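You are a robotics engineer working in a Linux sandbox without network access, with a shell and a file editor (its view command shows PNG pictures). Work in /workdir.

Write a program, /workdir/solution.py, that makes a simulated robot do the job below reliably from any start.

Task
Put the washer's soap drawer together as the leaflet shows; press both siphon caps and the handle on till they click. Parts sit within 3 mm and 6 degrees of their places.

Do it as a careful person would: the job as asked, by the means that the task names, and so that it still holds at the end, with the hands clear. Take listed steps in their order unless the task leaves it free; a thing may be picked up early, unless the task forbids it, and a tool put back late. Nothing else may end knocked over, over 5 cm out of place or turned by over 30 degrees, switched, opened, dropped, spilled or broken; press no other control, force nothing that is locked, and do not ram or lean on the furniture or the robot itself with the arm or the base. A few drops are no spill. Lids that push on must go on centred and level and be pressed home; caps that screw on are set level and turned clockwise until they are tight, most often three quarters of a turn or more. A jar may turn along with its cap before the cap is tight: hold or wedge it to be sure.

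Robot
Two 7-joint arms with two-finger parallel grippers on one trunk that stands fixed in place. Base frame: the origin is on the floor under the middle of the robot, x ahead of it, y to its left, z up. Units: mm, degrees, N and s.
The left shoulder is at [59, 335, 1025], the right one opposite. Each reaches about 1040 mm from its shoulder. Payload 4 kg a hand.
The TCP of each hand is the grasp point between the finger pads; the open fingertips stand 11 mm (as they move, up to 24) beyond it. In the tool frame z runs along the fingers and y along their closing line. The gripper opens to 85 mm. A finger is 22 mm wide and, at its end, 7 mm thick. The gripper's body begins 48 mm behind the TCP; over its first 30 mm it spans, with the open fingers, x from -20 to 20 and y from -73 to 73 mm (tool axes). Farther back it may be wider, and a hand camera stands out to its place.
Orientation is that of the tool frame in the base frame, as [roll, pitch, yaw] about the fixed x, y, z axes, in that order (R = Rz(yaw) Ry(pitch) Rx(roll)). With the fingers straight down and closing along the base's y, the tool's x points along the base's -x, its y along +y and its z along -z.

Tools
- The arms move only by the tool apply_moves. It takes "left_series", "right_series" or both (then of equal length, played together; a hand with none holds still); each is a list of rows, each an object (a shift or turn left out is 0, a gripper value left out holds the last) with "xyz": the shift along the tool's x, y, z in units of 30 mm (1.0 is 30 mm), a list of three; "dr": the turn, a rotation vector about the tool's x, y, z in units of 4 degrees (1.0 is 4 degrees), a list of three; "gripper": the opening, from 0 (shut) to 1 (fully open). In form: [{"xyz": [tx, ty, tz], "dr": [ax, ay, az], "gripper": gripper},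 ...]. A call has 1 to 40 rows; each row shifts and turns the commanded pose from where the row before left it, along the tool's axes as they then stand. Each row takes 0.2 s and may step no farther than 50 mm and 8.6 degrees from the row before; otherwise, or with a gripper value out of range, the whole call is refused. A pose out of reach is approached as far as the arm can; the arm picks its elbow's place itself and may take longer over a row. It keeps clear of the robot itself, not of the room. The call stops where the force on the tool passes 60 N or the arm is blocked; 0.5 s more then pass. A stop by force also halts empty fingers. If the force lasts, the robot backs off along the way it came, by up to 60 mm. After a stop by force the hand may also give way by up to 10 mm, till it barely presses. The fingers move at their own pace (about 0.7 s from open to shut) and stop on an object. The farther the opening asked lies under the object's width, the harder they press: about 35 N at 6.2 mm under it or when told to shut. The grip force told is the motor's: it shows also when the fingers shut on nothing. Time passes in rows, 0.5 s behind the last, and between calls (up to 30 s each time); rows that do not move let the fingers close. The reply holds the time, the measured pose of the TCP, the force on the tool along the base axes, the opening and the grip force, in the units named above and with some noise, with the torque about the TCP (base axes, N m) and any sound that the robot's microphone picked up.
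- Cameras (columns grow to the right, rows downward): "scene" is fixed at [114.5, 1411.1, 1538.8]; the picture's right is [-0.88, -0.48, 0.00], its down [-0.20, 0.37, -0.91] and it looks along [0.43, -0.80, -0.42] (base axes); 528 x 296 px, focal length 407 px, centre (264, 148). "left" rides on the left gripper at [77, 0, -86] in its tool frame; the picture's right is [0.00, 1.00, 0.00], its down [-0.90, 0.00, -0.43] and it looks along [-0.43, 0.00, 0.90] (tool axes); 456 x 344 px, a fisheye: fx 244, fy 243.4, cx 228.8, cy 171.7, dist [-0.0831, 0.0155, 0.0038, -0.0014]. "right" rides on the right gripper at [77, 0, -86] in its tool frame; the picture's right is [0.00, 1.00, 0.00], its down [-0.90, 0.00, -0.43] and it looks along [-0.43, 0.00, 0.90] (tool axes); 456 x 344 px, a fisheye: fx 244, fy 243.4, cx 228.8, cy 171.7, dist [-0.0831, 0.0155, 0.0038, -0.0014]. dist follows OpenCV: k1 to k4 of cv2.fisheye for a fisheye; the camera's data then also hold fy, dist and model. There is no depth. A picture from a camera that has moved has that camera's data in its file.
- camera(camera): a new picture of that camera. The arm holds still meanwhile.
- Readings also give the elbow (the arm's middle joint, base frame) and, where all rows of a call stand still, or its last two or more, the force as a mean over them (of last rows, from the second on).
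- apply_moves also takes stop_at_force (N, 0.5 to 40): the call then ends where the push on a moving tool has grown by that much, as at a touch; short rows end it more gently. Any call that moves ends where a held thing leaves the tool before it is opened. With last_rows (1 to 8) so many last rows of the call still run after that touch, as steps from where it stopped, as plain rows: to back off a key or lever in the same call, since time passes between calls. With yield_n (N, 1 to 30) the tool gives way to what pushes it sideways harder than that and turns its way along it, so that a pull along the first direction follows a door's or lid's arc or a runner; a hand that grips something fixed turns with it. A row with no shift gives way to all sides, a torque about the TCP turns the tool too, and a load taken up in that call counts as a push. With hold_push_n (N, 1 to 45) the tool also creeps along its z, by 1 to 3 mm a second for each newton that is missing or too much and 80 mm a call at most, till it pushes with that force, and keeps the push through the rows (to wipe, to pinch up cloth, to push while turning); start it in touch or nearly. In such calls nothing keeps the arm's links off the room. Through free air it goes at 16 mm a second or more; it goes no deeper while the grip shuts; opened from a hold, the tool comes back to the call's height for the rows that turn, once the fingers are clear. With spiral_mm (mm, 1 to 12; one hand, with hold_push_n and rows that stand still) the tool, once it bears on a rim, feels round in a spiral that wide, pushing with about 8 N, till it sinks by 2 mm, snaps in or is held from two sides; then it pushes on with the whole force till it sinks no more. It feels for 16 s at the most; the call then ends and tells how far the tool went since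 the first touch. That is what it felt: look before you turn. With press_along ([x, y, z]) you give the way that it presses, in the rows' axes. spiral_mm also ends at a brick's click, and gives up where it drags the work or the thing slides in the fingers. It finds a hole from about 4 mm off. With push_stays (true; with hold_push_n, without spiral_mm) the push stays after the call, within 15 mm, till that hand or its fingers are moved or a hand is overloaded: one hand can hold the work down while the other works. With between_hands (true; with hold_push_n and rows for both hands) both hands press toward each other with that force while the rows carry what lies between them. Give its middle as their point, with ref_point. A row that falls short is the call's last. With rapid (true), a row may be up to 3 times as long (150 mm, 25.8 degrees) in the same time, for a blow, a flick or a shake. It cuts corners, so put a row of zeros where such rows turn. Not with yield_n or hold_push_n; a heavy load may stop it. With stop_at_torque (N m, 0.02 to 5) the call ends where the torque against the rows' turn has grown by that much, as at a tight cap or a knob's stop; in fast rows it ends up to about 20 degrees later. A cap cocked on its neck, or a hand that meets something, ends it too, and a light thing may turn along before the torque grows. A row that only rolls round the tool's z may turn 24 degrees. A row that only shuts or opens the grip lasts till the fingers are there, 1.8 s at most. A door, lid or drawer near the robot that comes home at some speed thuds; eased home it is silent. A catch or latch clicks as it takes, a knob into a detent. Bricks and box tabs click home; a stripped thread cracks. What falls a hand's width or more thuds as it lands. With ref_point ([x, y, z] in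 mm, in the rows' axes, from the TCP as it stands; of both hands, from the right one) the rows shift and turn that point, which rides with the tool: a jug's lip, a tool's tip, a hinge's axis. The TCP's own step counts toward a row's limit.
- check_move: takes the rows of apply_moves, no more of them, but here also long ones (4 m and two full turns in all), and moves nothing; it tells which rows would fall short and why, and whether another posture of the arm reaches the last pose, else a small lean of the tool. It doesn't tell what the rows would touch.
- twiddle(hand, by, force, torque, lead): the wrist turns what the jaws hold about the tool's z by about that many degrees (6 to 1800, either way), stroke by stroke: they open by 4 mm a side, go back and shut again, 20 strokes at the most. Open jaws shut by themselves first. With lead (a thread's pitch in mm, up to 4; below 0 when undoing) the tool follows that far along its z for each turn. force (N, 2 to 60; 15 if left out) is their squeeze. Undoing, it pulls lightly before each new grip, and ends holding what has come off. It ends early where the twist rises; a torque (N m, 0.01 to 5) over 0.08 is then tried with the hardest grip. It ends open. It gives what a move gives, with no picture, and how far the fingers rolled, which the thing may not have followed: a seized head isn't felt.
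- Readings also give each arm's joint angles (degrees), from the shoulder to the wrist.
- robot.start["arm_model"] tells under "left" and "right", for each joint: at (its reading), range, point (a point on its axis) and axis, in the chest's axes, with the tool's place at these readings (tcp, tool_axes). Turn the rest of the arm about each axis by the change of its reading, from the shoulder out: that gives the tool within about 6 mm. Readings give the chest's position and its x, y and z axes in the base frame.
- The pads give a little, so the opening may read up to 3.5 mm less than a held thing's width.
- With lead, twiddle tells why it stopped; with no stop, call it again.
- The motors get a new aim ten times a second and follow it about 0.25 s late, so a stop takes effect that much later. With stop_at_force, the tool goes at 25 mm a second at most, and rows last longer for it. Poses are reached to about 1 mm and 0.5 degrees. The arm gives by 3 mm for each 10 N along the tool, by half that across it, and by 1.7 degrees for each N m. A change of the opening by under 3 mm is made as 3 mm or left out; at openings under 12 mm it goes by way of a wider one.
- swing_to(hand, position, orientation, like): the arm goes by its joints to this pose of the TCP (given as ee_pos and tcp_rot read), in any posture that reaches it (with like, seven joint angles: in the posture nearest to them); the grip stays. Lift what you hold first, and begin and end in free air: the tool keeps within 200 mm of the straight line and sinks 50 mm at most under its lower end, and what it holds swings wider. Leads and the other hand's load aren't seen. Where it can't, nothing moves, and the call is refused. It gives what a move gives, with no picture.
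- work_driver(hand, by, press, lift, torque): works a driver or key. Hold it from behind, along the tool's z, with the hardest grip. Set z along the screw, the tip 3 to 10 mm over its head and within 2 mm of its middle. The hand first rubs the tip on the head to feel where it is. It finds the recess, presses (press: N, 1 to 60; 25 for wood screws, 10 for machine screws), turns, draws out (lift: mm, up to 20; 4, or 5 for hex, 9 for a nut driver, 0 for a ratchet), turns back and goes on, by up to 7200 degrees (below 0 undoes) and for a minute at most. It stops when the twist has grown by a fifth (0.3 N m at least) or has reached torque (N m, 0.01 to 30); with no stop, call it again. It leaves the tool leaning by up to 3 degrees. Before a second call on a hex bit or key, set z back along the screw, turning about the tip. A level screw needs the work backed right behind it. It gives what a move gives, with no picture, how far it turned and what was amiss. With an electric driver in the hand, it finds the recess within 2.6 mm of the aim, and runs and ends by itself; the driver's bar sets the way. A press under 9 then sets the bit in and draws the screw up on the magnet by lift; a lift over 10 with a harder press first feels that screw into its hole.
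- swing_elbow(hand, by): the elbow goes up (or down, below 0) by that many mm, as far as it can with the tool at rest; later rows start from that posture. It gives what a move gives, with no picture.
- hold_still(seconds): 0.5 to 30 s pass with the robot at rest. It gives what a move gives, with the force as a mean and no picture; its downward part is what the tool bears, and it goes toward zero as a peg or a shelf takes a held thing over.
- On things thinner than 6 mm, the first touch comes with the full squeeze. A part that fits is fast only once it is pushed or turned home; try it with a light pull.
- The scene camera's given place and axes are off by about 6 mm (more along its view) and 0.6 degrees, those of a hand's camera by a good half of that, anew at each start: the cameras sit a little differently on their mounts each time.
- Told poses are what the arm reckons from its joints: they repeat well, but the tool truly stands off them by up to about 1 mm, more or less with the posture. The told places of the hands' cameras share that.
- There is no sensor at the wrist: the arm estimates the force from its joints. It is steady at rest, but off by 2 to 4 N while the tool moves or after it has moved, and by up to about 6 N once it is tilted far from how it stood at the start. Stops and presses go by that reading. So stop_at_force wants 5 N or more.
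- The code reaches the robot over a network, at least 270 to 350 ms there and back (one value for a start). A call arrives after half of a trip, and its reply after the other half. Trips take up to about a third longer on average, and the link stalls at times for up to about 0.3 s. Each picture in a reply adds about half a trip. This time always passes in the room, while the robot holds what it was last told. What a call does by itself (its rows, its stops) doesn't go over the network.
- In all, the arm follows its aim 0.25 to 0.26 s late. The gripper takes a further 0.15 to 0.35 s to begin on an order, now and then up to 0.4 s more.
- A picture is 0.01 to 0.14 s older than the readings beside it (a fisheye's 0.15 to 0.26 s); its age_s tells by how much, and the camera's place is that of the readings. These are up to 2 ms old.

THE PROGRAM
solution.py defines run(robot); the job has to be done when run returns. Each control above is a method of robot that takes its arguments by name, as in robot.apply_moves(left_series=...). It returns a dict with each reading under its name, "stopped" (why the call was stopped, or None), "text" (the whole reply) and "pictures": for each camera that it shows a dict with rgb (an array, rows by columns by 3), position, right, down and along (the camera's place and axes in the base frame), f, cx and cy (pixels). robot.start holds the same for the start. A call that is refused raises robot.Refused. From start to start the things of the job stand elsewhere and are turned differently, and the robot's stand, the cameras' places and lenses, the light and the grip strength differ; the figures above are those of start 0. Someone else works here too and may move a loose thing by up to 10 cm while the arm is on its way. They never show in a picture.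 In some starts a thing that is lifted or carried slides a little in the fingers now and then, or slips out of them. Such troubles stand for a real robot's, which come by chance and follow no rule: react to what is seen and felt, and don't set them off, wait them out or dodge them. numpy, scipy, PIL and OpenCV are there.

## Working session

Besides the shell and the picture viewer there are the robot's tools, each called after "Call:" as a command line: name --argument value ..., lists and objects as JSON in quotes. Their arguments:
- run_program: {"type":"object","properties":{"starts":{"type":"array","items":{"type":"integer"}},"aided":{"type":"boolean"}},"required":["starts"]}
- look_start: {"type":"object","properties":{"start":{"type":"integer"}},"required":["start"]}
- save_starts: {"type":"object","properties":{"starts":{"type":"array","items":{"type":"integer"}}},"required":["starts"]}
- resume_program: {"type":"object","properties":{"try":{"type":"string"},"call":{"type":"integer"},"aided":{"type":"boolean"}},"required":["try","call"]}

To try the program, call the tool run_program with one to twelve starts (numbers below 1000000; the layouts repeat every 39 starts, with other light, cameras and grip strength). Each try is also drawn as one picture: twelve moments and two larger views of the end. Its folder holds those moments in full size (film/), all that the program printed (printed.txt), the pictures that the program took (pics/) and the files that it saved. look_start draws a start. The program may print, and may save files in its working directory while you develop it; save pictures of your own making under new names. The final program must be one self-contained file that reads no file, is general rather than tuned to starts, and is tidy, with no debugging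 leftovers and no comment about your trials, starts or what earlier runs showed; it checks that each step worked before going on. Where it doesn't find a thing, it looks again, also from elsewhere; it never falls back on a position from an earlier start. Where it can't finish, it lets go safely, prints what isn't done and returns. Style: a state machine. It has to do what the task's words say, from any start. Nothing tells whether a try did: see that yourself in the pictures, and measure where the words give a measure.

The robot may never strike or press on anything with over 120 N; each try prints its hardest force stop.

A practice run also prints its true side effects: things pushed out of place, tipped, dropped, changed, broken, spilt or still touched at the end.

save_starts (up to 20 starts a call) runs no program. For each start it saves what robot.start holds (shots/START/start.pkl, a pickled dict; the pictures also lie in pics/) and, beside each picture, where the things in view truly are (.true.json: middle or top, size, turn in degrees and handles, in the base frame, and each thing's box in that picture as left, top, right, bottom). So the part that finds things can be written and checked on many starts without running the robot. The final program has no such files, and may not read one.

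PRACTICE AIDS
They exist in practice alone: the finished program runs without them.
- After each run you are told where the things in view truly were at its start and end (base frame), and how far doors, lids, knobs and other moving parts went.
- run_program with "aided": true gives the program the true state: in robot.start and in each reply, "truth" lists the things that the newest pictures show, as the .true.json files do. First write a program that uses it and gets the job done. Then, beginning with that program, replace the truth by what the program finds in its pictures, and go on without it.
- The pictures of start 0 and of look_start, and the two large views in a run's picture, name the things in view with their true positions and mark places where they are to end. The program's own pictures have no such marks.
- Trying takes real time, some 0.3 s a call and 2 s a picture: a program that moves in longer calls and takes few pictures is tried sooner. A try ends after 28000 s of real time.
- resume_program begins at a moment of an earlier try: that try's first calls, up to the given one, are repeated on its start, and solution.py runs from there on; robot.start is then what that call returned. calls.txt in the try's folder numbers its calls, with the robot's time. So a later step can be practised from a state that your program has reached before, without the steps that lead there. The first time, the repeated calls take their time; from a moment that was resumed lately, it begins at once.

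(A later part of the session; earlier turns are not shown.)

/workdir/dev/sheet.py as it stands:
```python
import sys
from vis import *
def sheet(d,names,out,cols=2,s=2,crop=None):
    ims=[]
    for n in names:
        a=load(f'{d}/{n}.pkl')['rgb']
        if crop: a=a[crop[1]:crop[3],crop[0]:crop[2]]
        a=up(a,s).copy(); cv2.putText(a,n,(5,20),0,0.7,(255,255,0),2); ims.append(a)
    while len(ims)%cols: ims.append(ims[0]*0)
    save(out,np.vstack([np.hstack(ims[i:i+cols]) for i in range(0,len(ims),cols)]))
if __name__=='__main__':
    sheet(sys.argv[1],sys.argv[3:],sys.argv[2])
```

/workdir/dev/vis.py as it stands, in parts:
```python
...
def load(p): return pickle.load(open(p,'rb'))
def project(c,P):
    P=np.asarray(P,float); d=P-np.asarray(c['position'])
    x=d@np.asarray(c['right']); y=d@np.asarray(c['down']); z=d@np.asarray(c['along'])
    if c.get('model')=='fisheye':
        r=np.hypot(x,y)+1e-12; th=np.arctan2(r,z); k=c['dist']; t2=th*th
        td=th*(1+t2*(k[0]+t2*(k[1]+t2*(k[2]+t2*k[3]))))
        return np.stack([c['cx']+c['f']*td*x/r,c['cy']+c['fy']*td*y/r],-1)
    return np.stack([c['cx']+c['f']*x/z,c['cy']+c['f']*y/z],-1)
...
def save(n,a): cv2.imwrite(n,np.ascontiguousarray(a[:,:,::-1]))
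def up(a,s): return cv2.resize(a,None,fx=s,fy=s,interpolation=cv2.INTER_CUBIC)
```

View /workdir/tmp/a.png

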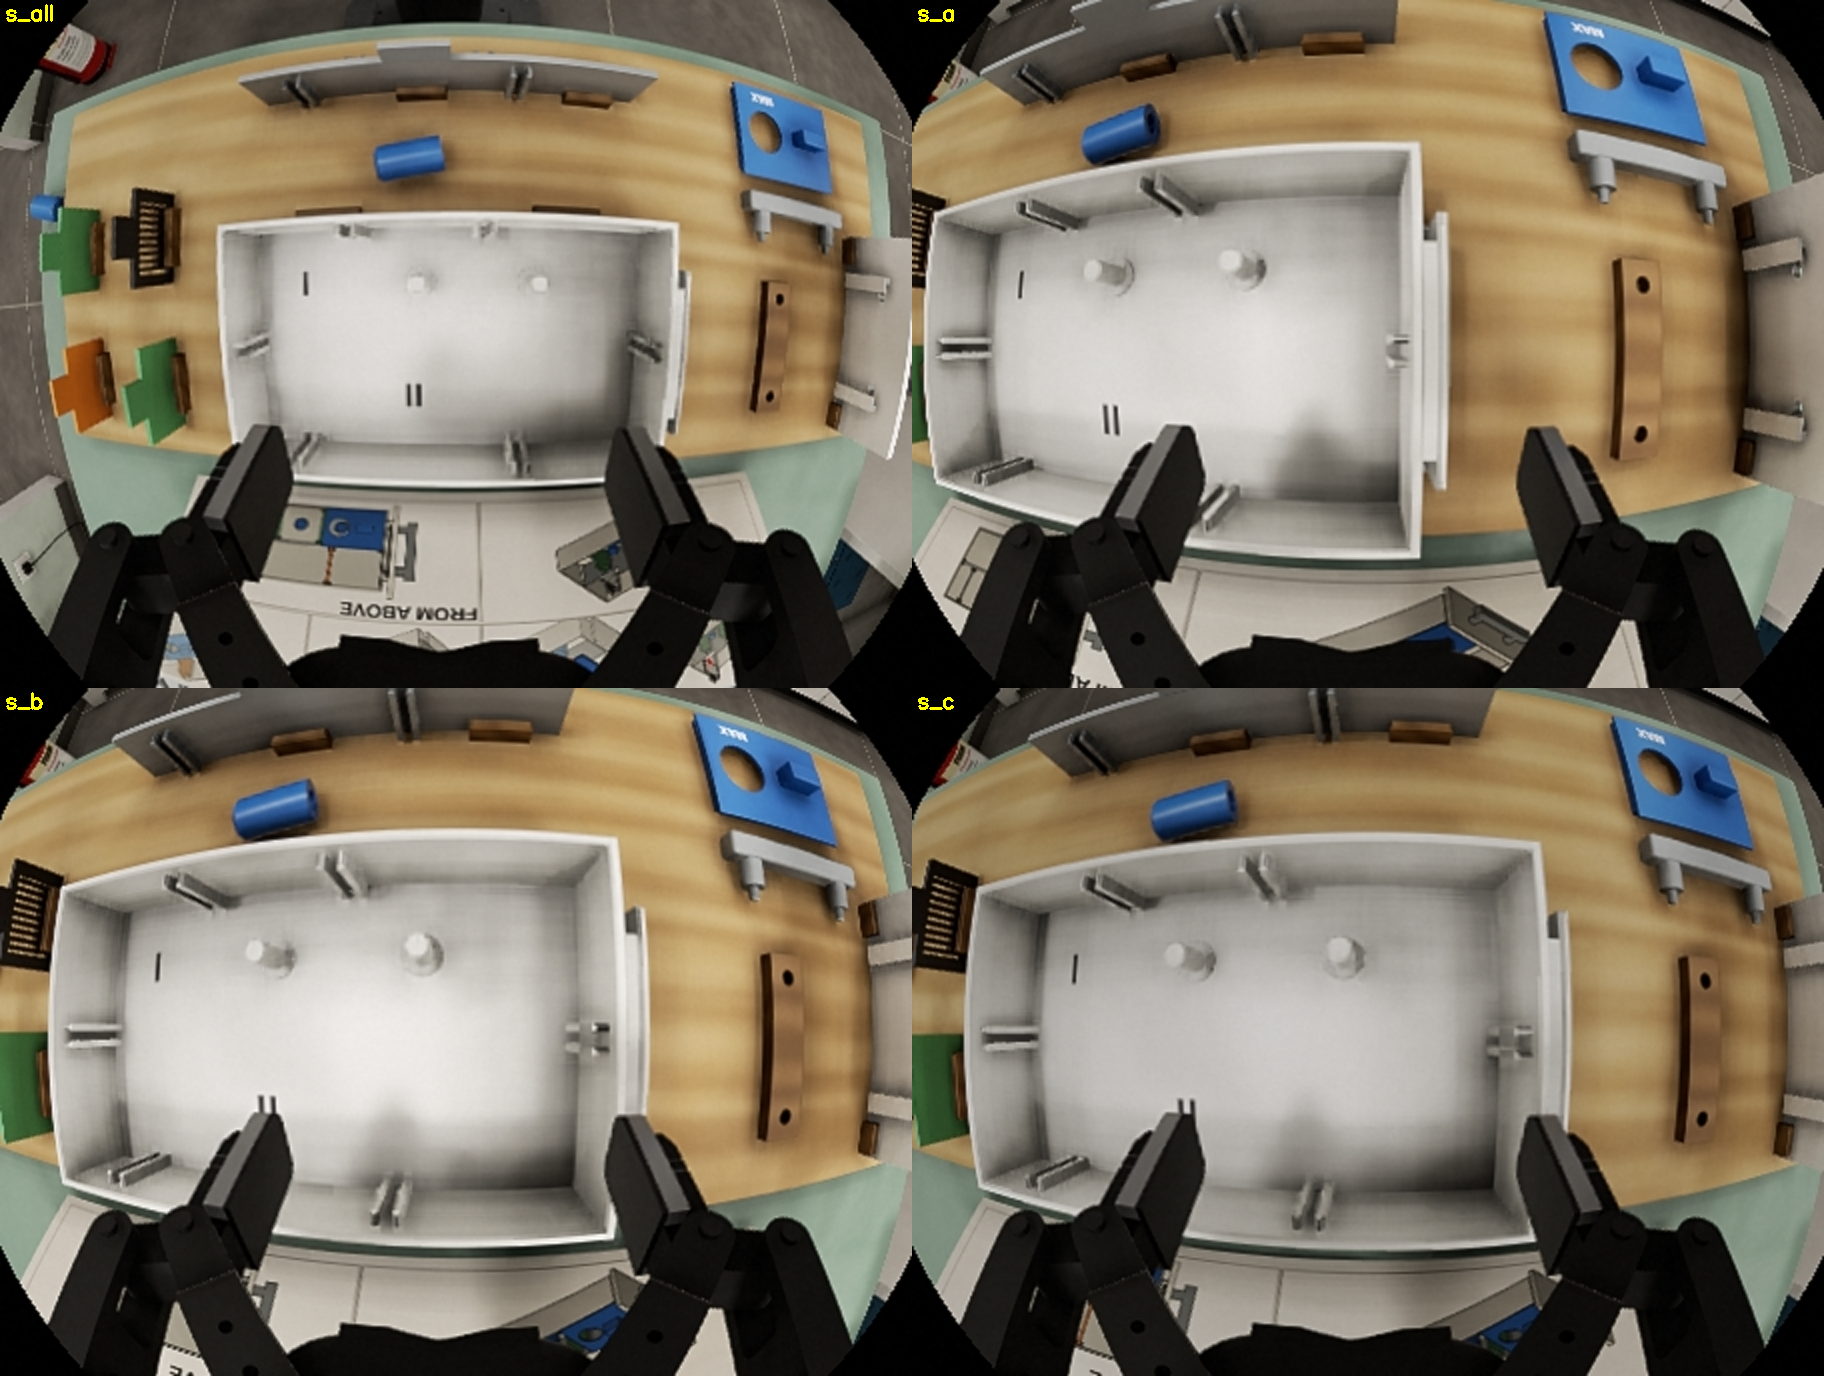

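View /workdir/tmp/b.png

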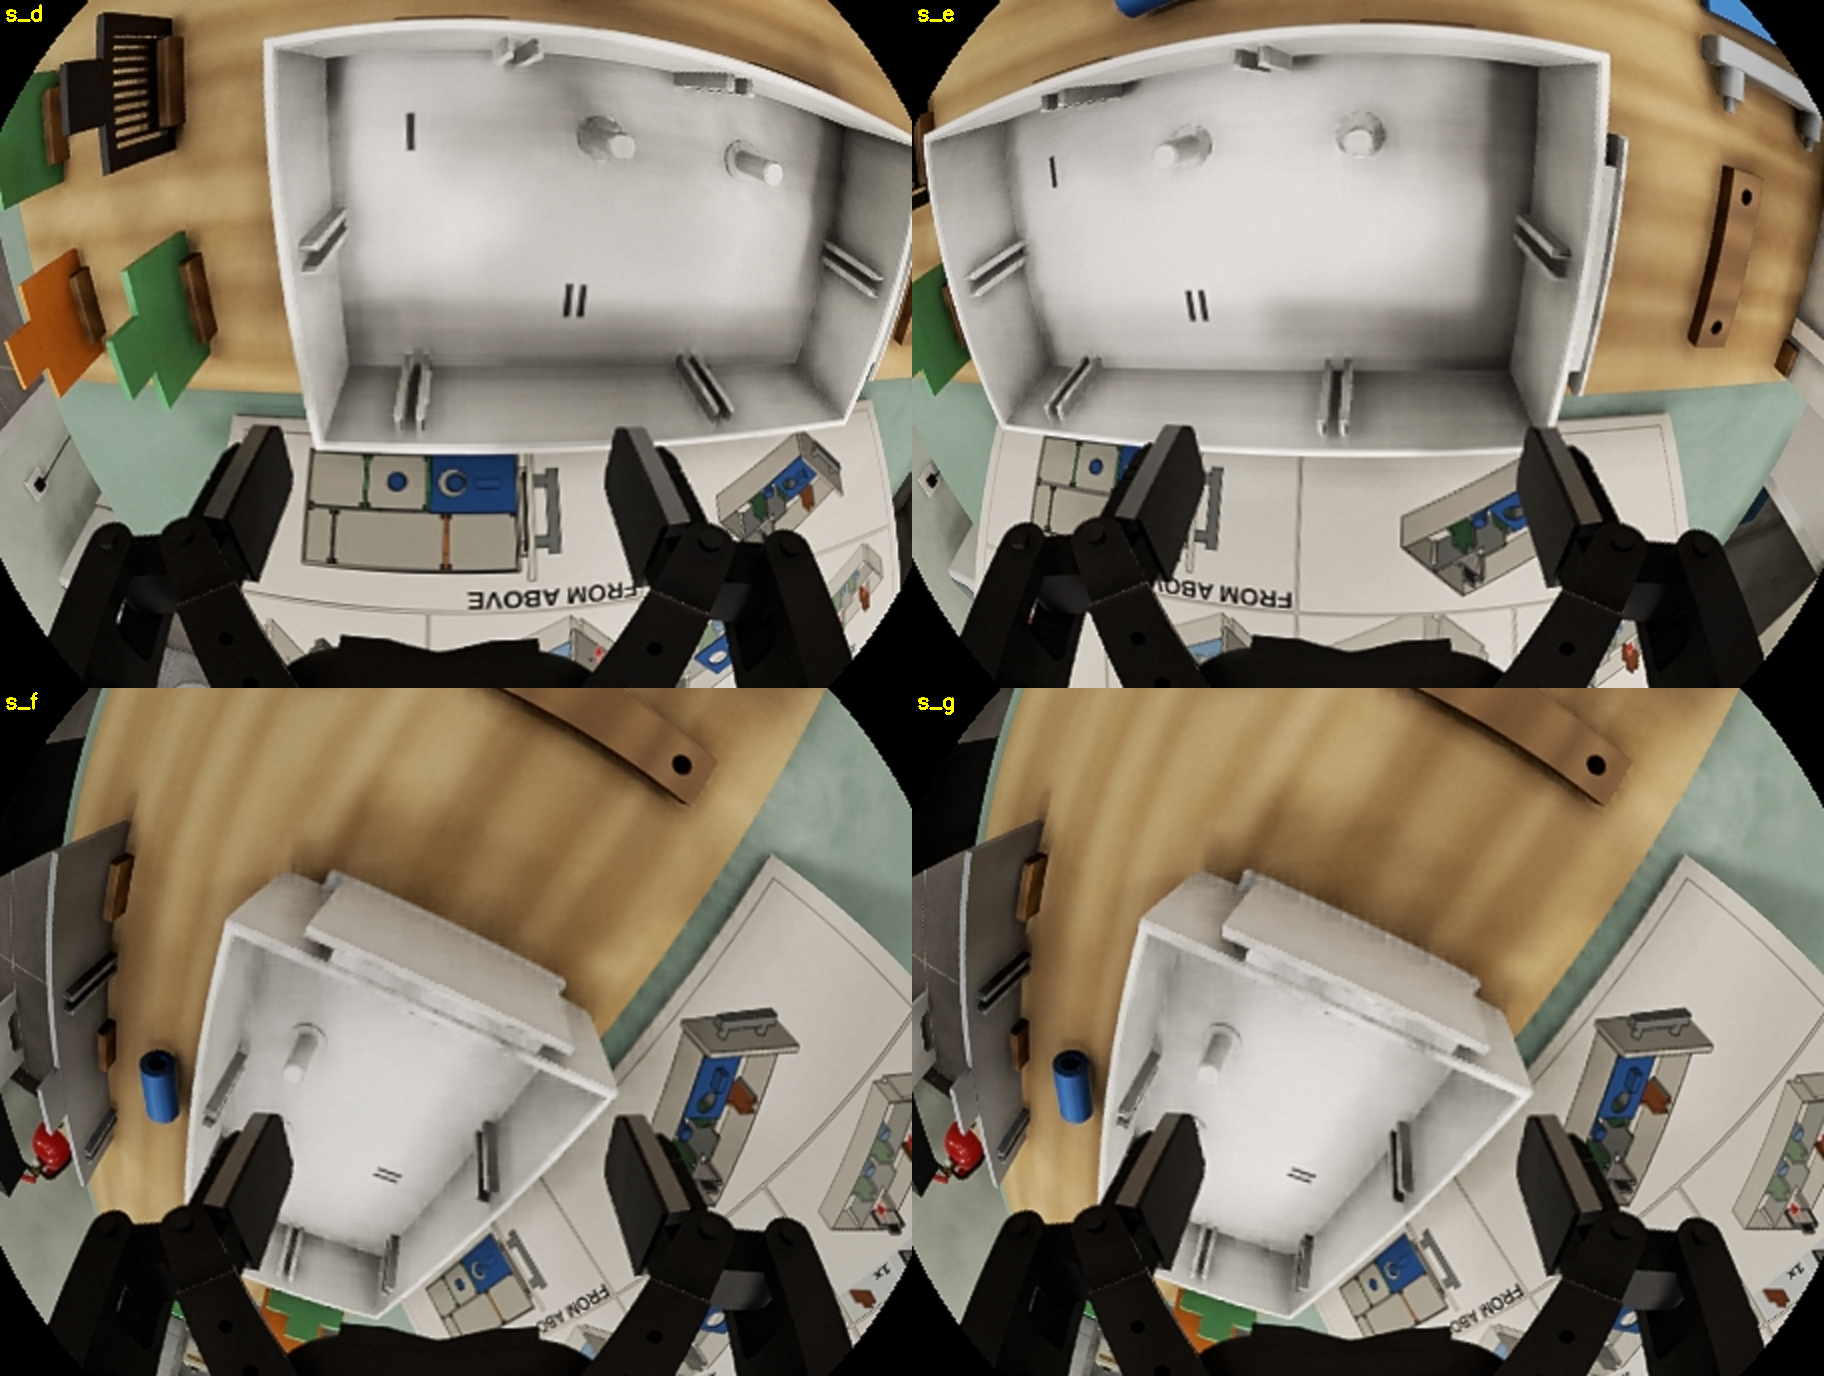

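View /workdir/tmp/c.png

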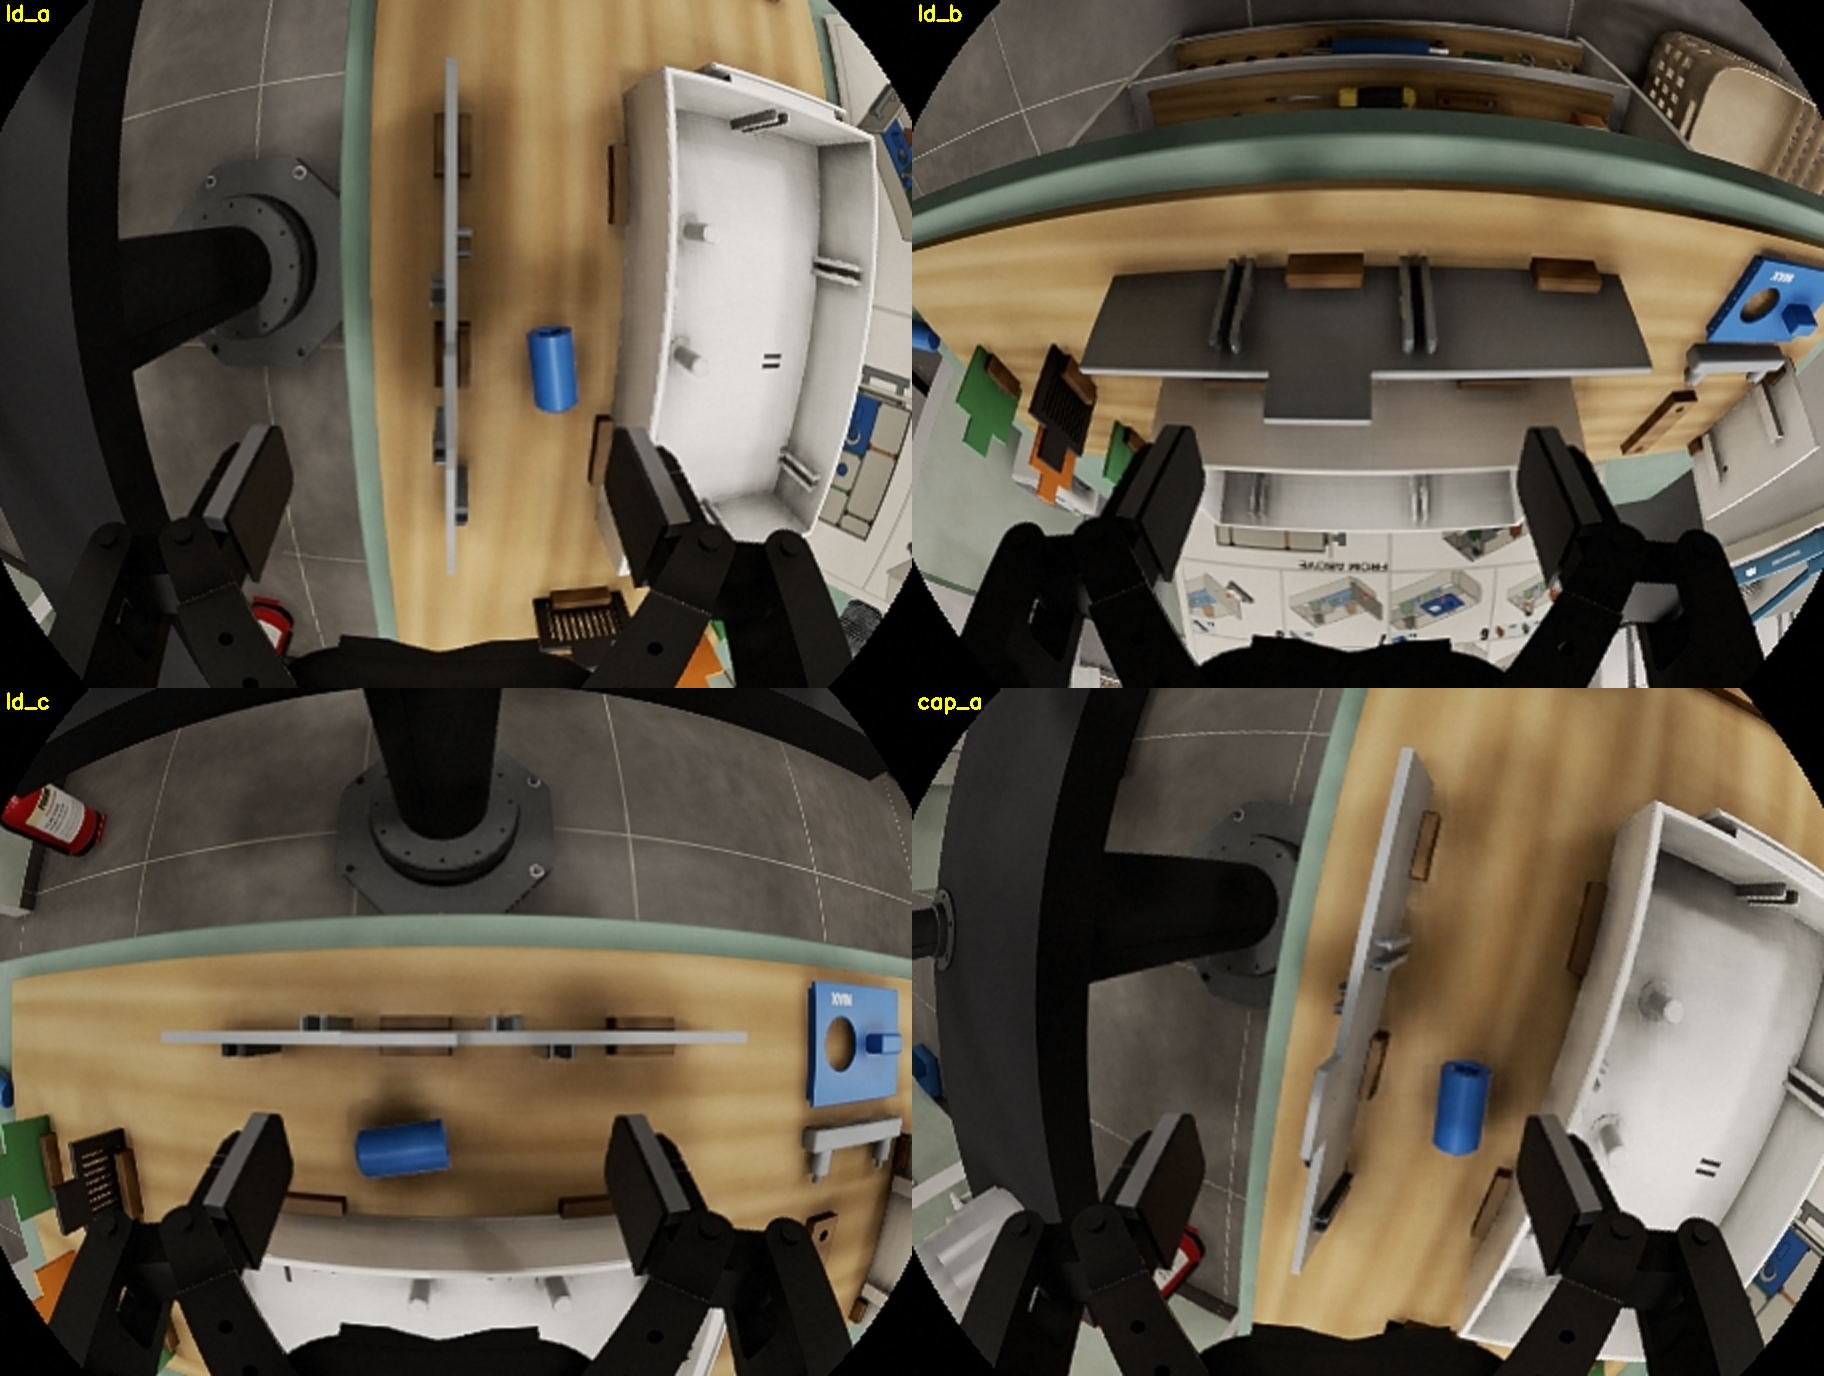

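```bash
cd /workdir/dev; python3 sheet.py ../runs/004_start4 ../tmp/a.png fp_a fp_b fp_c fp_d; python3 sheet.py ../runs/004_start4 ../tmp/b.png h_a cov_a cov_b p_a; 
```

```text
(no output)
```

View /workdir/tmp/a.png

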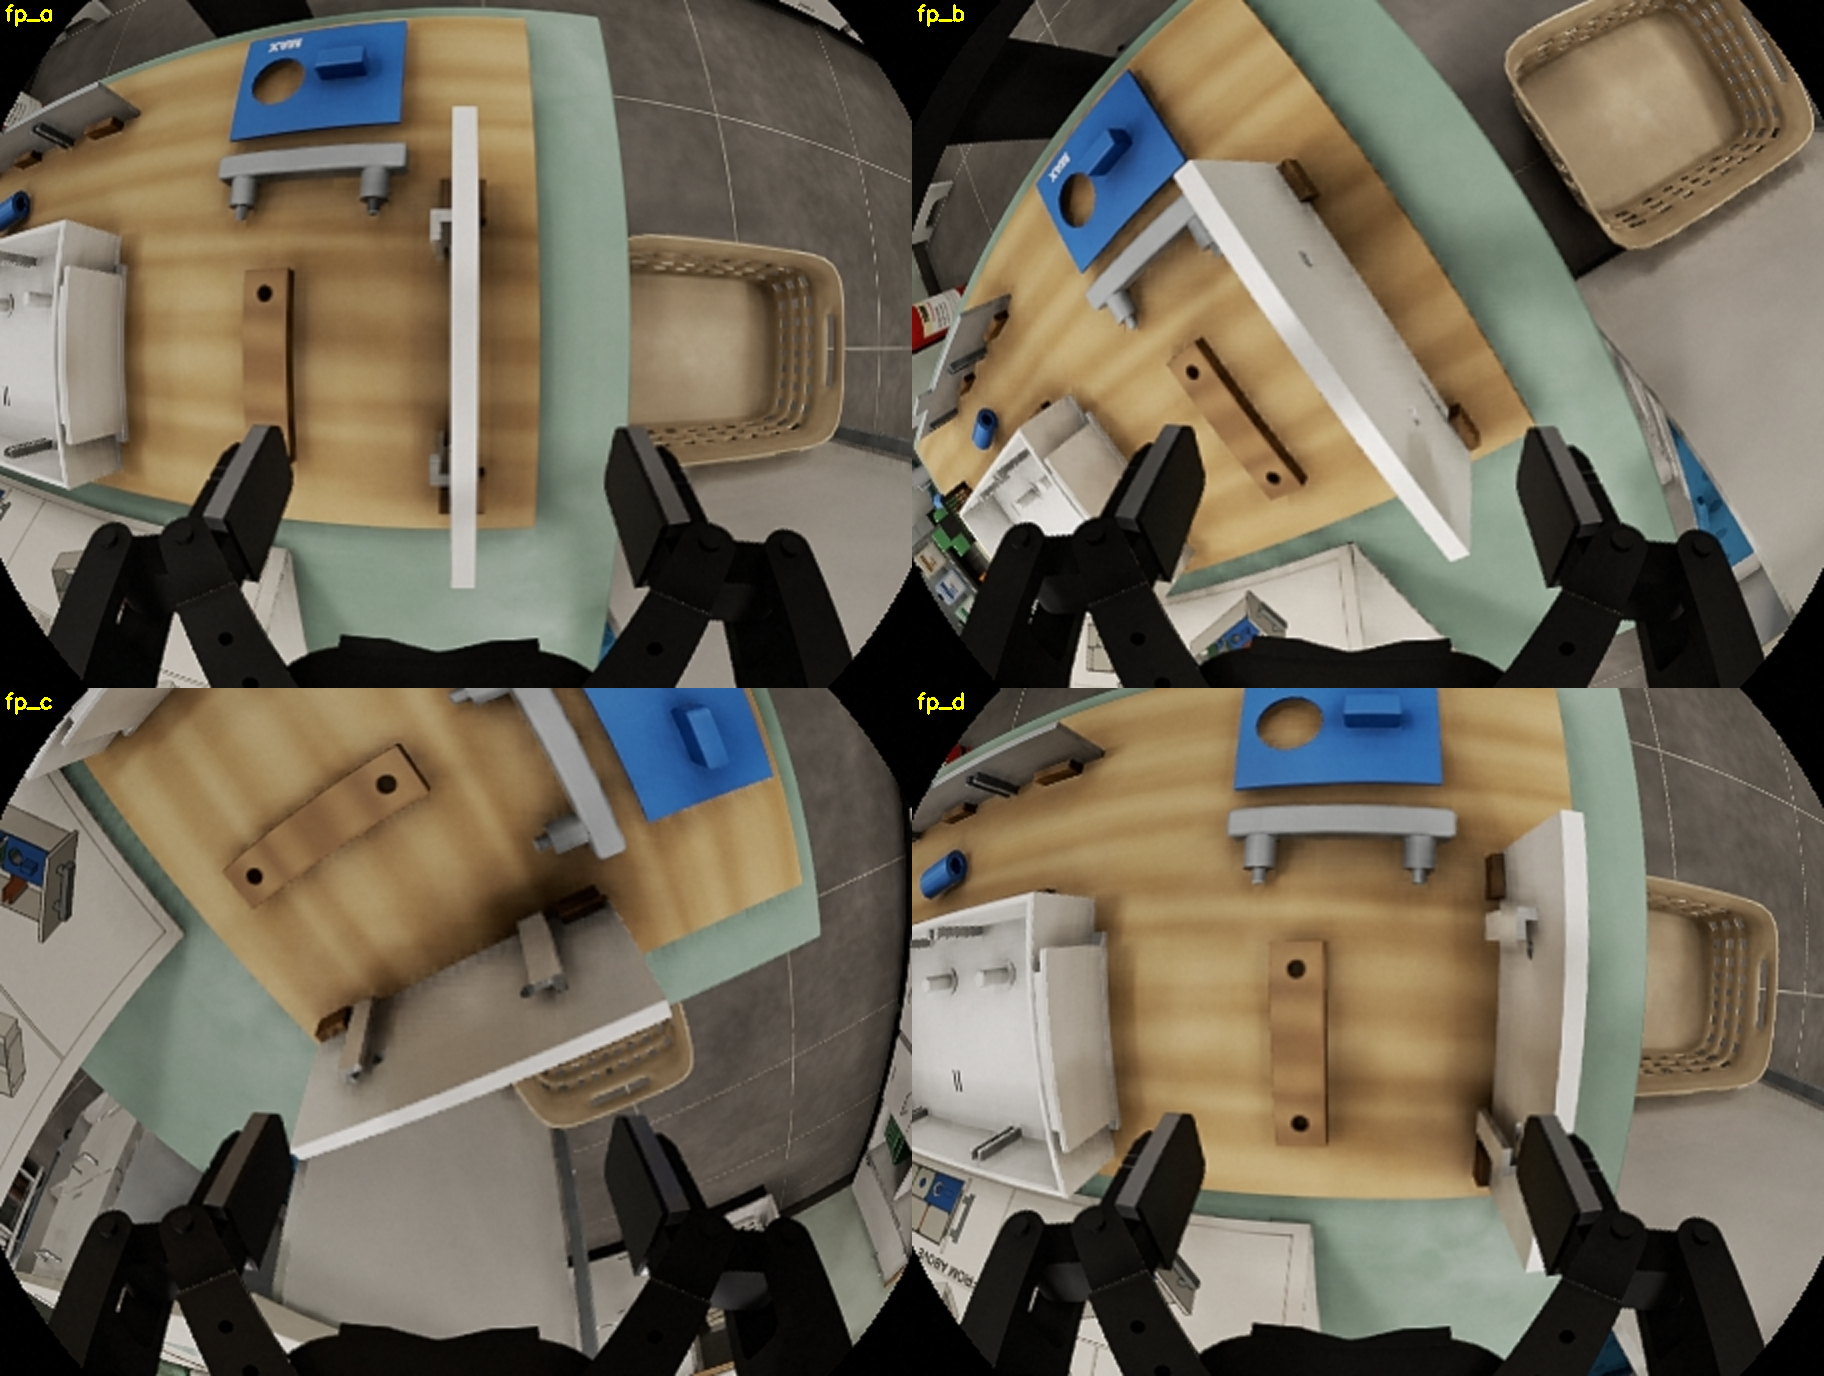

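View /workdir/tmp/b.png

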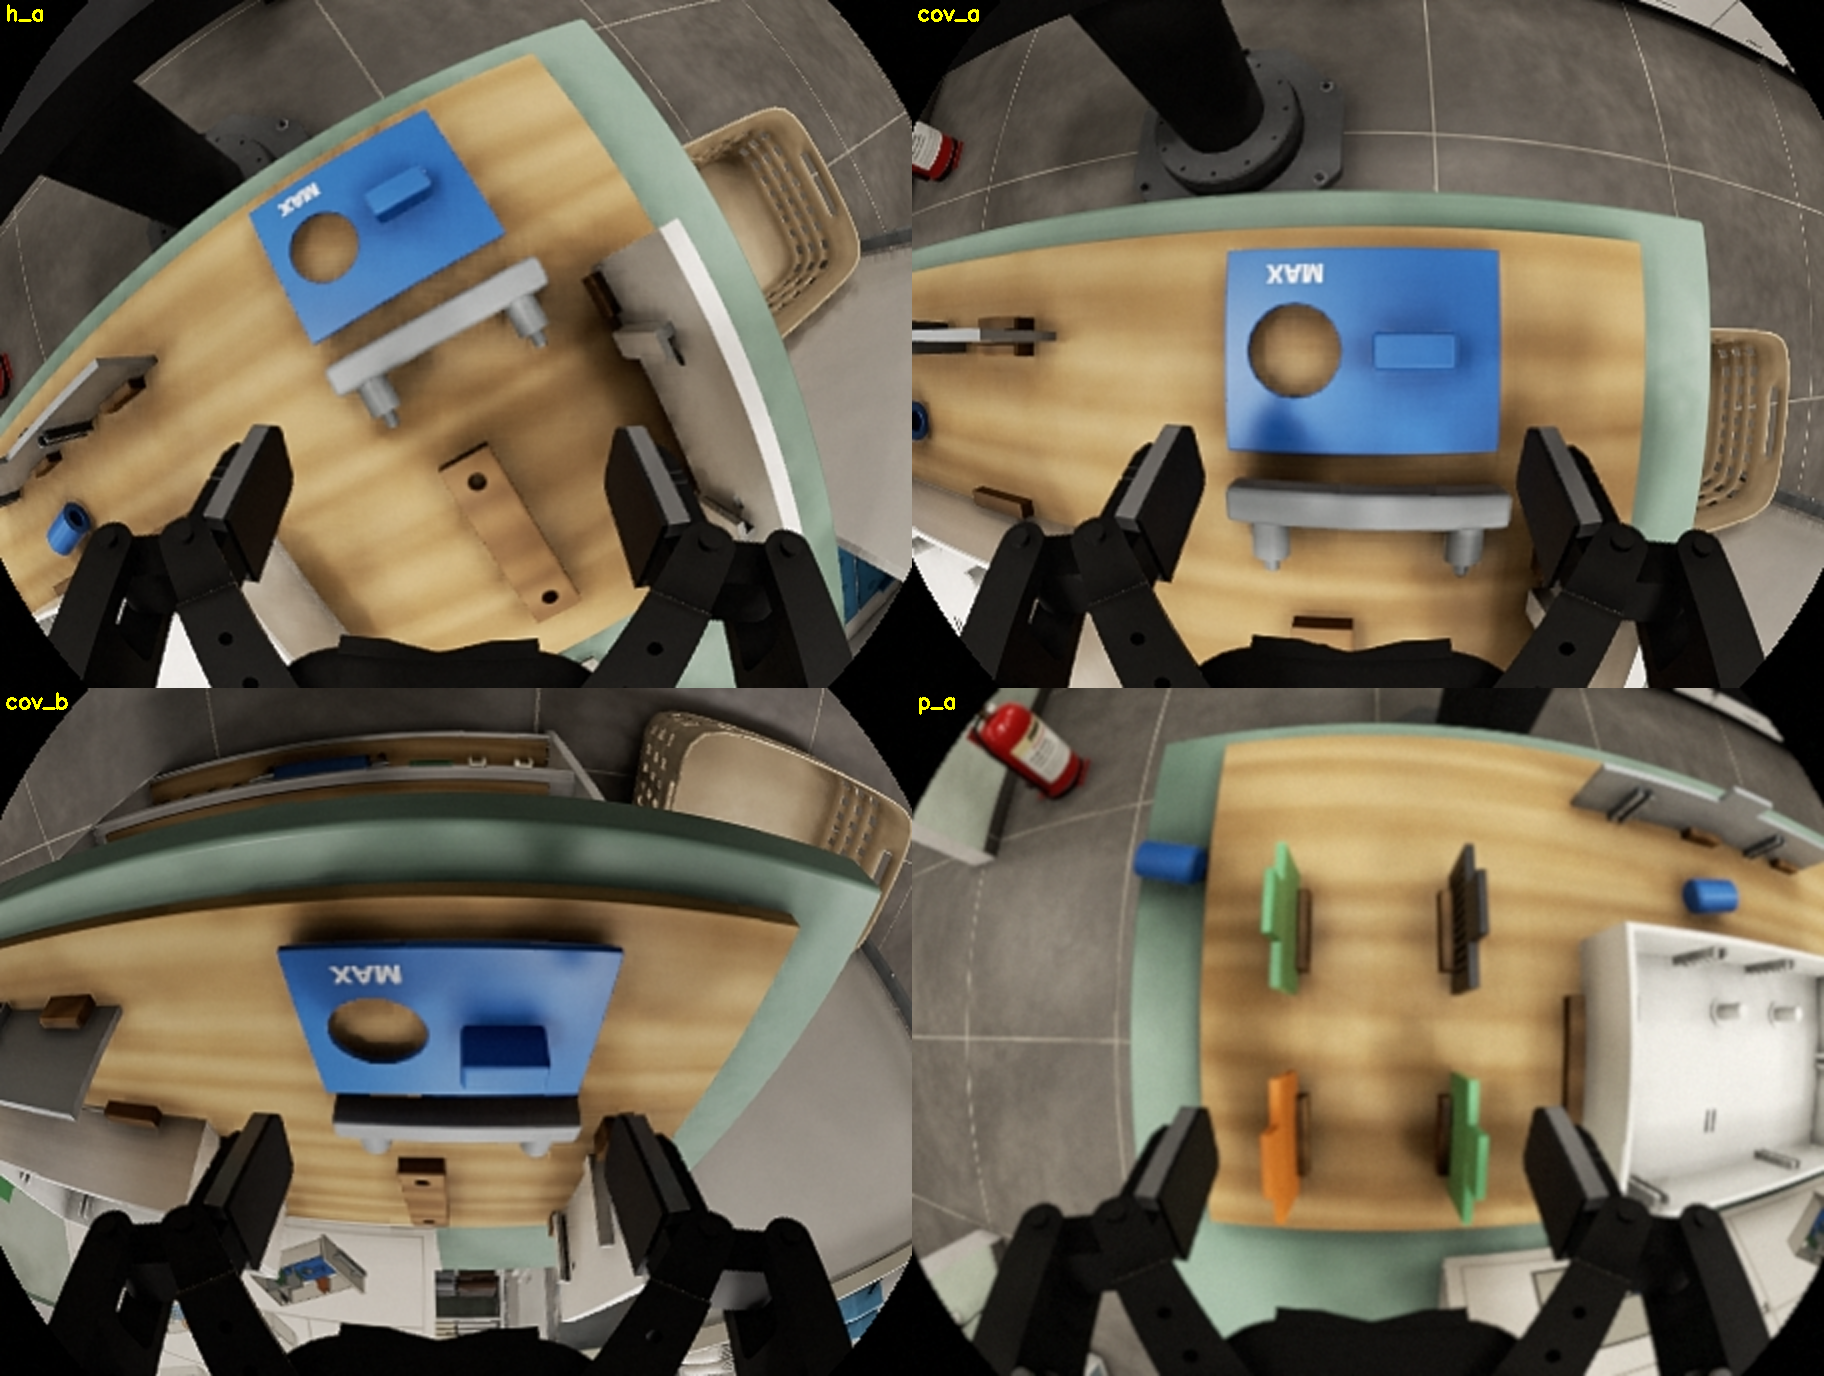

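```bash
cd /workdir/dev; cat > fitlib.py <<'EOF'
from vis import *
from scipy.spatial.transform import Rotation as Rot
from scipy.optimize import least_squares
from scipy.ndimage import map_coordinates
def corrected(c,m,dv=None):
    p,R=c['tcp']
    Q=R@Rot.from_rotvec(np.radians(m[3:6])).as_matrix()@R.T
    o=dict(c); o['position']=c['position']+R@m[:3]
    if dv is not None:
        o['position']=o['position']+dv[:3]; Q=Rot.from_rotvec(np.radians(dv[3:6])).as_matrix()@Q
    for k in('right','down','along'): o[k]=Q@c[k]
    return o
def hit_boxes(o,P,boxes,eps=0.4):
    d=P-o; L=np.linalg.norm(d,axis=1); hid=np.zeros(len(P),bool)
    d=np.where(np.abs(d)<1e-9,1e-9,d)
    for lo,hi in boxes:
        t1=(np.array(lo)+eps*.25-o)/d; t2=(np.array(hi)-eps*.25-o)/d
        a=np.minimum(t1,t2).max(1); b=np.maximum(t1,t2).min(1)
        hid|=(a<b)&(b>0)&(a<1-eps/L)
    return hid
def finger_mask(c):
    m=np.zeros((344,456),np.uint8)
    cv2.fillPoly(m,[np.array([[0,255],[75,250],[120,205],[150,205],[153,250],[135,305],[165,310],[290,310],[320,305],[298,250],[302,205],[335,205],[380,250],[456,255],[456,344],[0,344]])],1)
    yy,xx=np.mgrid[:344,:456]; m[np.hypot(xx-c['cx'],yy-c['cy'])>235]=1
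    m[:4]=1;m[-4:]=1;m[:,:4]=1;m[:,-4:]=1
    return m
def measure(c,P,T,rng,thr=4):
    uv=project(c,P); t=project(c,P+T*.5)-uv; t/=np.linalg.norm(t,axis=1,keepdims=True)+1e-9
    n=np.stack([-t[:,1],t[:,0]],1); s=np.arange(-rng-1,rng+1.01,.25)
    img=c['rgb'].astype(np.float32); prof=0
    for a in(-1,0,1):
        q=(uv[:,None]+n[:,None]*s[None,:,None]+a*t[:,None]).astype(np.float32)
        prof=prof+cv2.remap(img,q[...,0],q[...,1],cv2.INTER_CUBIC)/3
    g=np.linalg.norm(prof[:,4:]-prof[:,:-4],axis=2)/np.sqrt(3); s=s[2:-2]
    pk=(g[:,1:-1]>=g[:,:-2])&(g[:,1:-1]>g[:,2:])
    sc=np.where(pk,g[:,1:-1]*np.exp(-.5*(s[1:-1]/rng)**2),0); k=sc.argmax(1)+1; i=np.arange(len(P))
    a,b,cc=g[i,k-1],g[i,k],g[i,k+1]; off=s[k]+.25*.5*(a-cc)/np.minimum(a-2*b+cc,-1e-6)
    ok=(sc.max(1)>thr)
    return uv+n*off[:,None],n,ok,b
def sample(segs,step=3):
    P=[];T=[]
    for (a,b),n in segs:
        a=np.array(a,float);b=np.array(b,float); f=(np.arange(n)+.5)/n
        P.append(a+(b-a)*f[:,None]); T.append(np.tile((b-a)/np.linalg.norm(b-a),(n,1)))
    return np.vstack(P),np.vstack(T)
def rect(x0,x1,y0,y1,z): return [((x0,y0,z),(x1,y0,z)),((x1,y0,z),(x1,y1,z)),((x1,y1,z),(x0,y1,z)),((x0,y1,z),(x0,y0,z))]
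def bundle(cams,B,model,par,free,m0=None,rngs=(8,5,3,2,1.5,1.5),pos_s=.5,rot_s=.12,dv0=None,fixcam=False):
    par=dict(par); m=np.zeros(6) if m0 is None else m0.copy(); dv=np.zeros((len(cams),6)) if dv0 is None else dv0.copy()
    segs,_=model(par); ns=[max(2,int(np.linalg.norm(np.subtract(*s))/2.5)) for s in segs]
    for rng in rngs:
        segs,boxes=model(par); P,T=sample(zip(segs,ns)); obs=[]
        for c,d in zip(cams,dv):
            cc=corrected(c,m,d); uv=project(cc,P+B); ii=np.clip(uv.round().astype(int),0,[455,343])
            vis=~hit_boxes(cc['position']-B,P,boxes)&(finger_mask(c)[ii[:,1],ii[:,0]]==0)&(np.linalg.norm(P+B-cc['position'],axis=1)<330)
            idx=np.where(vis)[0]
            if len(idx)==0: obs.append((idx,np.zeros((0,2)),np.zeros((0,2)))); continue
            q,n,ok,g=measure(cc,P[idx]+B,T[idx],rng); obs.append((idx[ok],q[ok],n[ok]))
        nf=len(free)
        def res(x):
            pp=dict(par); pp.update(zip(free,x[:nf])); P,_=sample(zip(model(pp)[0],ns)); r=[]
            mm=m if fixcam else x[nf:nf+6]; D=dv if fixcam else x[nf+6:].reshape(-1,6)
            for c,d,(idx,q,n) in zip(cams,D,obs):
                r.append(((project(corrected(c,mm,d),P[idx]+B)-q)*n).sum(1))
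            r=np.concatenate(r); sc=max(.3,rng/5); res.raw=r
            r=np.sign(r)*np.sqrt(np.log1p((r/sc)**2))
            return np.concatenate([r,mm/np.array([3,3,3,.5,.5,.5])*3,(D/np.array([pos_s]*3+[rot_s]*3)).ravel()*3,(x[:nf]-x0[:nf])*.5])
        x0=np.concatenate([[par[k] for k in free]]+([] if fixcam else [m,dv.ravel()]))
        sol=least_squares(res,x0,max_nfev=6,x_scale='jac'); x=sol.x; res(x)
        par.update(zip(free,x[:nf]))
        if not fixcam: m=x[nf:nf+6]; dv=x[nf+6:].reshape(-1,6)
        print(rng,len(res.raw),'med',np.median(np.abs(res.raw)).round(3),m.round(2),{k:round(float(par[k]),2) for k in free})
    return par,m,dv
def overlay(c,B,segs,boxes,s=3,crop=None):
    a=up(c['rgb'],s).copy(); P,_=sample([(g,max(2,int(np.linalg.norm(np.subtract(*g))/1.))) for g in segs])
    P=P[~hit_boxes(c['position']-B,P,boxes)]
    for u in (project(c,P+B)+.5)*s-.5: cv2.circle(a,(int(round(u[0])),int(round(u[1]))),0,(255,0,0),-1)
    return a if crop is None else a[crop[1]*s:crop[3]*s,crop[0]*s:crop[2]*s]
EOF
cat > f1.py <<'EOF'
from fitlib import *
d='../runs/004_start4/'; names='s_all s_a s_b s_c s_d s_e s_f s_k ld_a ld_b ld_c ld_d cap_a fp_a fp_b fp_c fp_d h_a cov_a cov_b'.split()
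cams=[load(d+n+'.pkl') for n in names]; B=np.array([528.,50,0])
def model(p):
    x0,x1,y0,y1,w,z=p['x0'],p['x1'],p['y0'],p['y1'],p['w'],p['z']
    segs=rect(x0,x1,y0,y1,z)+rect(x0+w,x1-w,y0+w,y1-w,z)+rect(-p['bx'],p['bx'],-p['by'],p['by'],750)
    segs+=rect(p['px0'],p['px1'],p['py0'],p['py1'],p['pz'])
    a,b=p['lx0'],p['lx1']
    segs+=rect(a,b,p['ly0'],p['lt0'],p['lz'])+rect(a,b,p['lt1'],p['ly1'],p['lz'])+rect(a,b,p['lt0'],p['lt1'],p['ltz'])
    segs+=[((x,y,z0),(x,y,z1)) for x in(a,b) for y,z0,z1 in[(p['ly0'],750,p['lz']),(p['ly1'],750,p['lz']),(p['lt0'],p['lz'],p['ltz']),(p['lt1'],p['lz'],p['ltz'])]]
    segs+=[((x,y,750),(x,y,p['pz'])) for x in(p['px0'],p['px1']) for y in(p['py0'],p['py1'])]
    boxes=[((x0,y0,750),(x1,y1,z)),((p['px0'],p['py0'],750),(p['px1'],p['py1'],p['pz'])),((a,p['ly0'],750),(b,p['ly1'],p['lz'])),((a,p['lt0'],750),(b,p['lt1'],p['ltz']))]
    return segs,boxes
par=dict(x0=-15,x1=125,y0=-140,y1=100,w=4,z=806,bx=140,by=340,px0=-30,px1=130,py0=300,py1=308,pz=830,lx0=-102,lx1=-98,ly0=-135.5,ly1=95.5,lt0=-43,lt1=-7,lz=802,ltz=820)
par,m,dv=bundle(cams,B,model,par,[],rngs=(8,5))
par,m,dv=bundle(cams,B,model,par,[k for k in par],m0=m,dv0=dv,rngs=(6,4,3,2,1.5))
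print(dv.round(2))
pickle.dump({n:corrected(c,m,d) for n,c,d in zip(names,cams,dv)},open('cal4.pkl','wb'))
save('../tmp/a.png',np.vstack([np.hstack([overlay(corrected(cams[i],m,dv[i]),B,*model(par),s=2) for i in r]) for r in[(1,8),(9,13)]]))
EOF
time python3 f1.py
```

```text
8 11452 med 1.428 [ 0.17  0.82  0.36 -0.15  0.05 -0.06] {}
5 11375 med 0.414 [ 1.04  3.41  0.44  0.11 -0.06 -0.09] {}
6 11419 med 0.251 [ 1.1   3.39  0.71  0.19 -0.13 -0.09] {'x0': -14.52, 'x1': 124.62, 'y0': -140.19, 'y1': 99.12, 'w': 0.19, 'z': 806.24, 'bx': 139.82, 'by': 339.05, 'px0': -29.86, 'px1': 129.77, 'py0': 299.52, 'py1': 307.45, 'pz': 830.33, 'lx0': -102.0, 'lx1': -98.22, 'ly0': -135.86, 'ly1': 95.03, 'lt0': -42.6, 'lt1': -9.37, 'lz': 802.0, 'ltz': 820.04}
4 11331 med 0.186 [ 1.07  3.44  0.48  0.2  -0.09 -0.1 ] {'x0': -14.68, 'x1': 124.66, 'y0': -140.42, 'y1': 99.25, 'w': 0.01, 'z': 806.09, 'bx': 139.74, 'by': 339.18, 'px0': -29.93, 'px1': 129.63, 'py0': 299.56, 'py1': 307.52, 'pz': 830.44, 'lx0': -102.09, 'lx1': -97.99, 'ly0': -135.66, 'ly1': 94.86, 'lt0': -41.19, 'lt1': -10.42, 'lz': 802.29, 'ltz': 820.21}
3 11292 med 0.156 [ 1.05  3.44  0.45  0.2  -0.08 -0.1 ] {'x0': -14.78, 'x1': 124.7, 'y0': -140.59, 'y1': 99.43, 'w': -0.0, 'z': 805.96, 'bx': 139.69, 'by': 339.21, 'px0': -29.93, 'px1': 129.58, 'py0': 299.58, 'py1': 307.54, 'pz': 830.44, 'lx0': -102.11, 'lx1': -97.91, 'ly0': -135.5, 'ly1': 94.82, 'lt0': -39.81, 'lt1': -10.99, 'lz': 802.4, 'ltz': 820.36}
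2 11209 med 0.138 [ 1.13  3.43  0.52  0.19 -0.1  -0.11] {'x0': -14.84, 'x1': 124.74, 'y0': -140.69, 'y1': 99.54, 'w': -0.0, 'z': 805.84, 'bx': 139.67, 'by': 339.23, 'px0': -29.94, 'px1': 129.58, 'py0': 299.6, 'py1': 307.58, 'pz': 830.38, 'lx0': -102.14, 'lx1': -97.89, 'ly0': -135.41, 'ly1': 94.84, 'lt0': -39.69, 'lt1': -11.3, 'lz': 802.37, 'ltz': 820.44}
1.5 11173 med 0.129 [ 1.14  3.42  0.53  0.19 -0.1  -0.11] {'x0': -14.87, 'x1': 124.78, 'y0': -140.82, 'y1': 99.6, 'w': -0.0, 'z': 805.78, 'bx': 139.66, 'by': 339.21, 'px0': -29.94, 'px1': 129.54, 'py0': 299.58, 'py1': 307.56, 'pz': 830.37, 'lx0': -102.13, 'lx1': -97.88, 'ly0': -135.44, 'ly1': 94.79, 'lt0': -39.52, 'lt1': -11.44, 'lz': 802.37, 'ltz': 820.45}
[[ 0.37 -0.12 -0.38 -0.    0.08 -0.04]
 [-0.35  0.07  0.34 -0.03 -0.04  0.02]
 [-0.07  0.32  0.17 -0.04  0.04  0.02]
 [-0.08  0.08  0.18 -0.01 -0.03  0.06]
 [ 0.01 -0.58 -0.04  0.03 -0.01 -0.08]
 [-0.07  0.08  0.21  0.08 -0.06  0.03]
 [ 0.14  0.03  0.27 -0.04  0.04  0.04]
 [-0.02 -0.02  0.11 -0.05  0.04  0.05]
 [ 0.19  0.27 -0.58  0.02  0.07  0.03]
 [ 0.32  0.1  -0.27  0.14 -0.04 -0.03]
 [ 0.15 -0.14 -0.04  0.04 -0.03 -0.03]
 [ 0.04  0.11 -0.1   0.12  0.03  0.06]
 [-0.04  0.11 -0.25  0.08  0.03  0.03]
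 [ 0.29 -0.17  0.29  0.02 -0.01 -0.02]
 [-0.21 -0.01  0.1  -0.02  0.01  0.05]
 [ 0.05  0.26 -0.15  0.05  0.04 -0.01]
 [ 0.07  0.17  0.19  0.    0.03 -0.01]
 [-0.01  0.02  0.32 -0.07 -0.   -0.02]
 [-0.11 -0.01  0.04 -0.    0.   -0.05]
 [ 0.29 -0.1   0.06  0.   -0.03 -0.03]]
real	0m20.950s
user	0m30.240s
sys	0m0.376s
```

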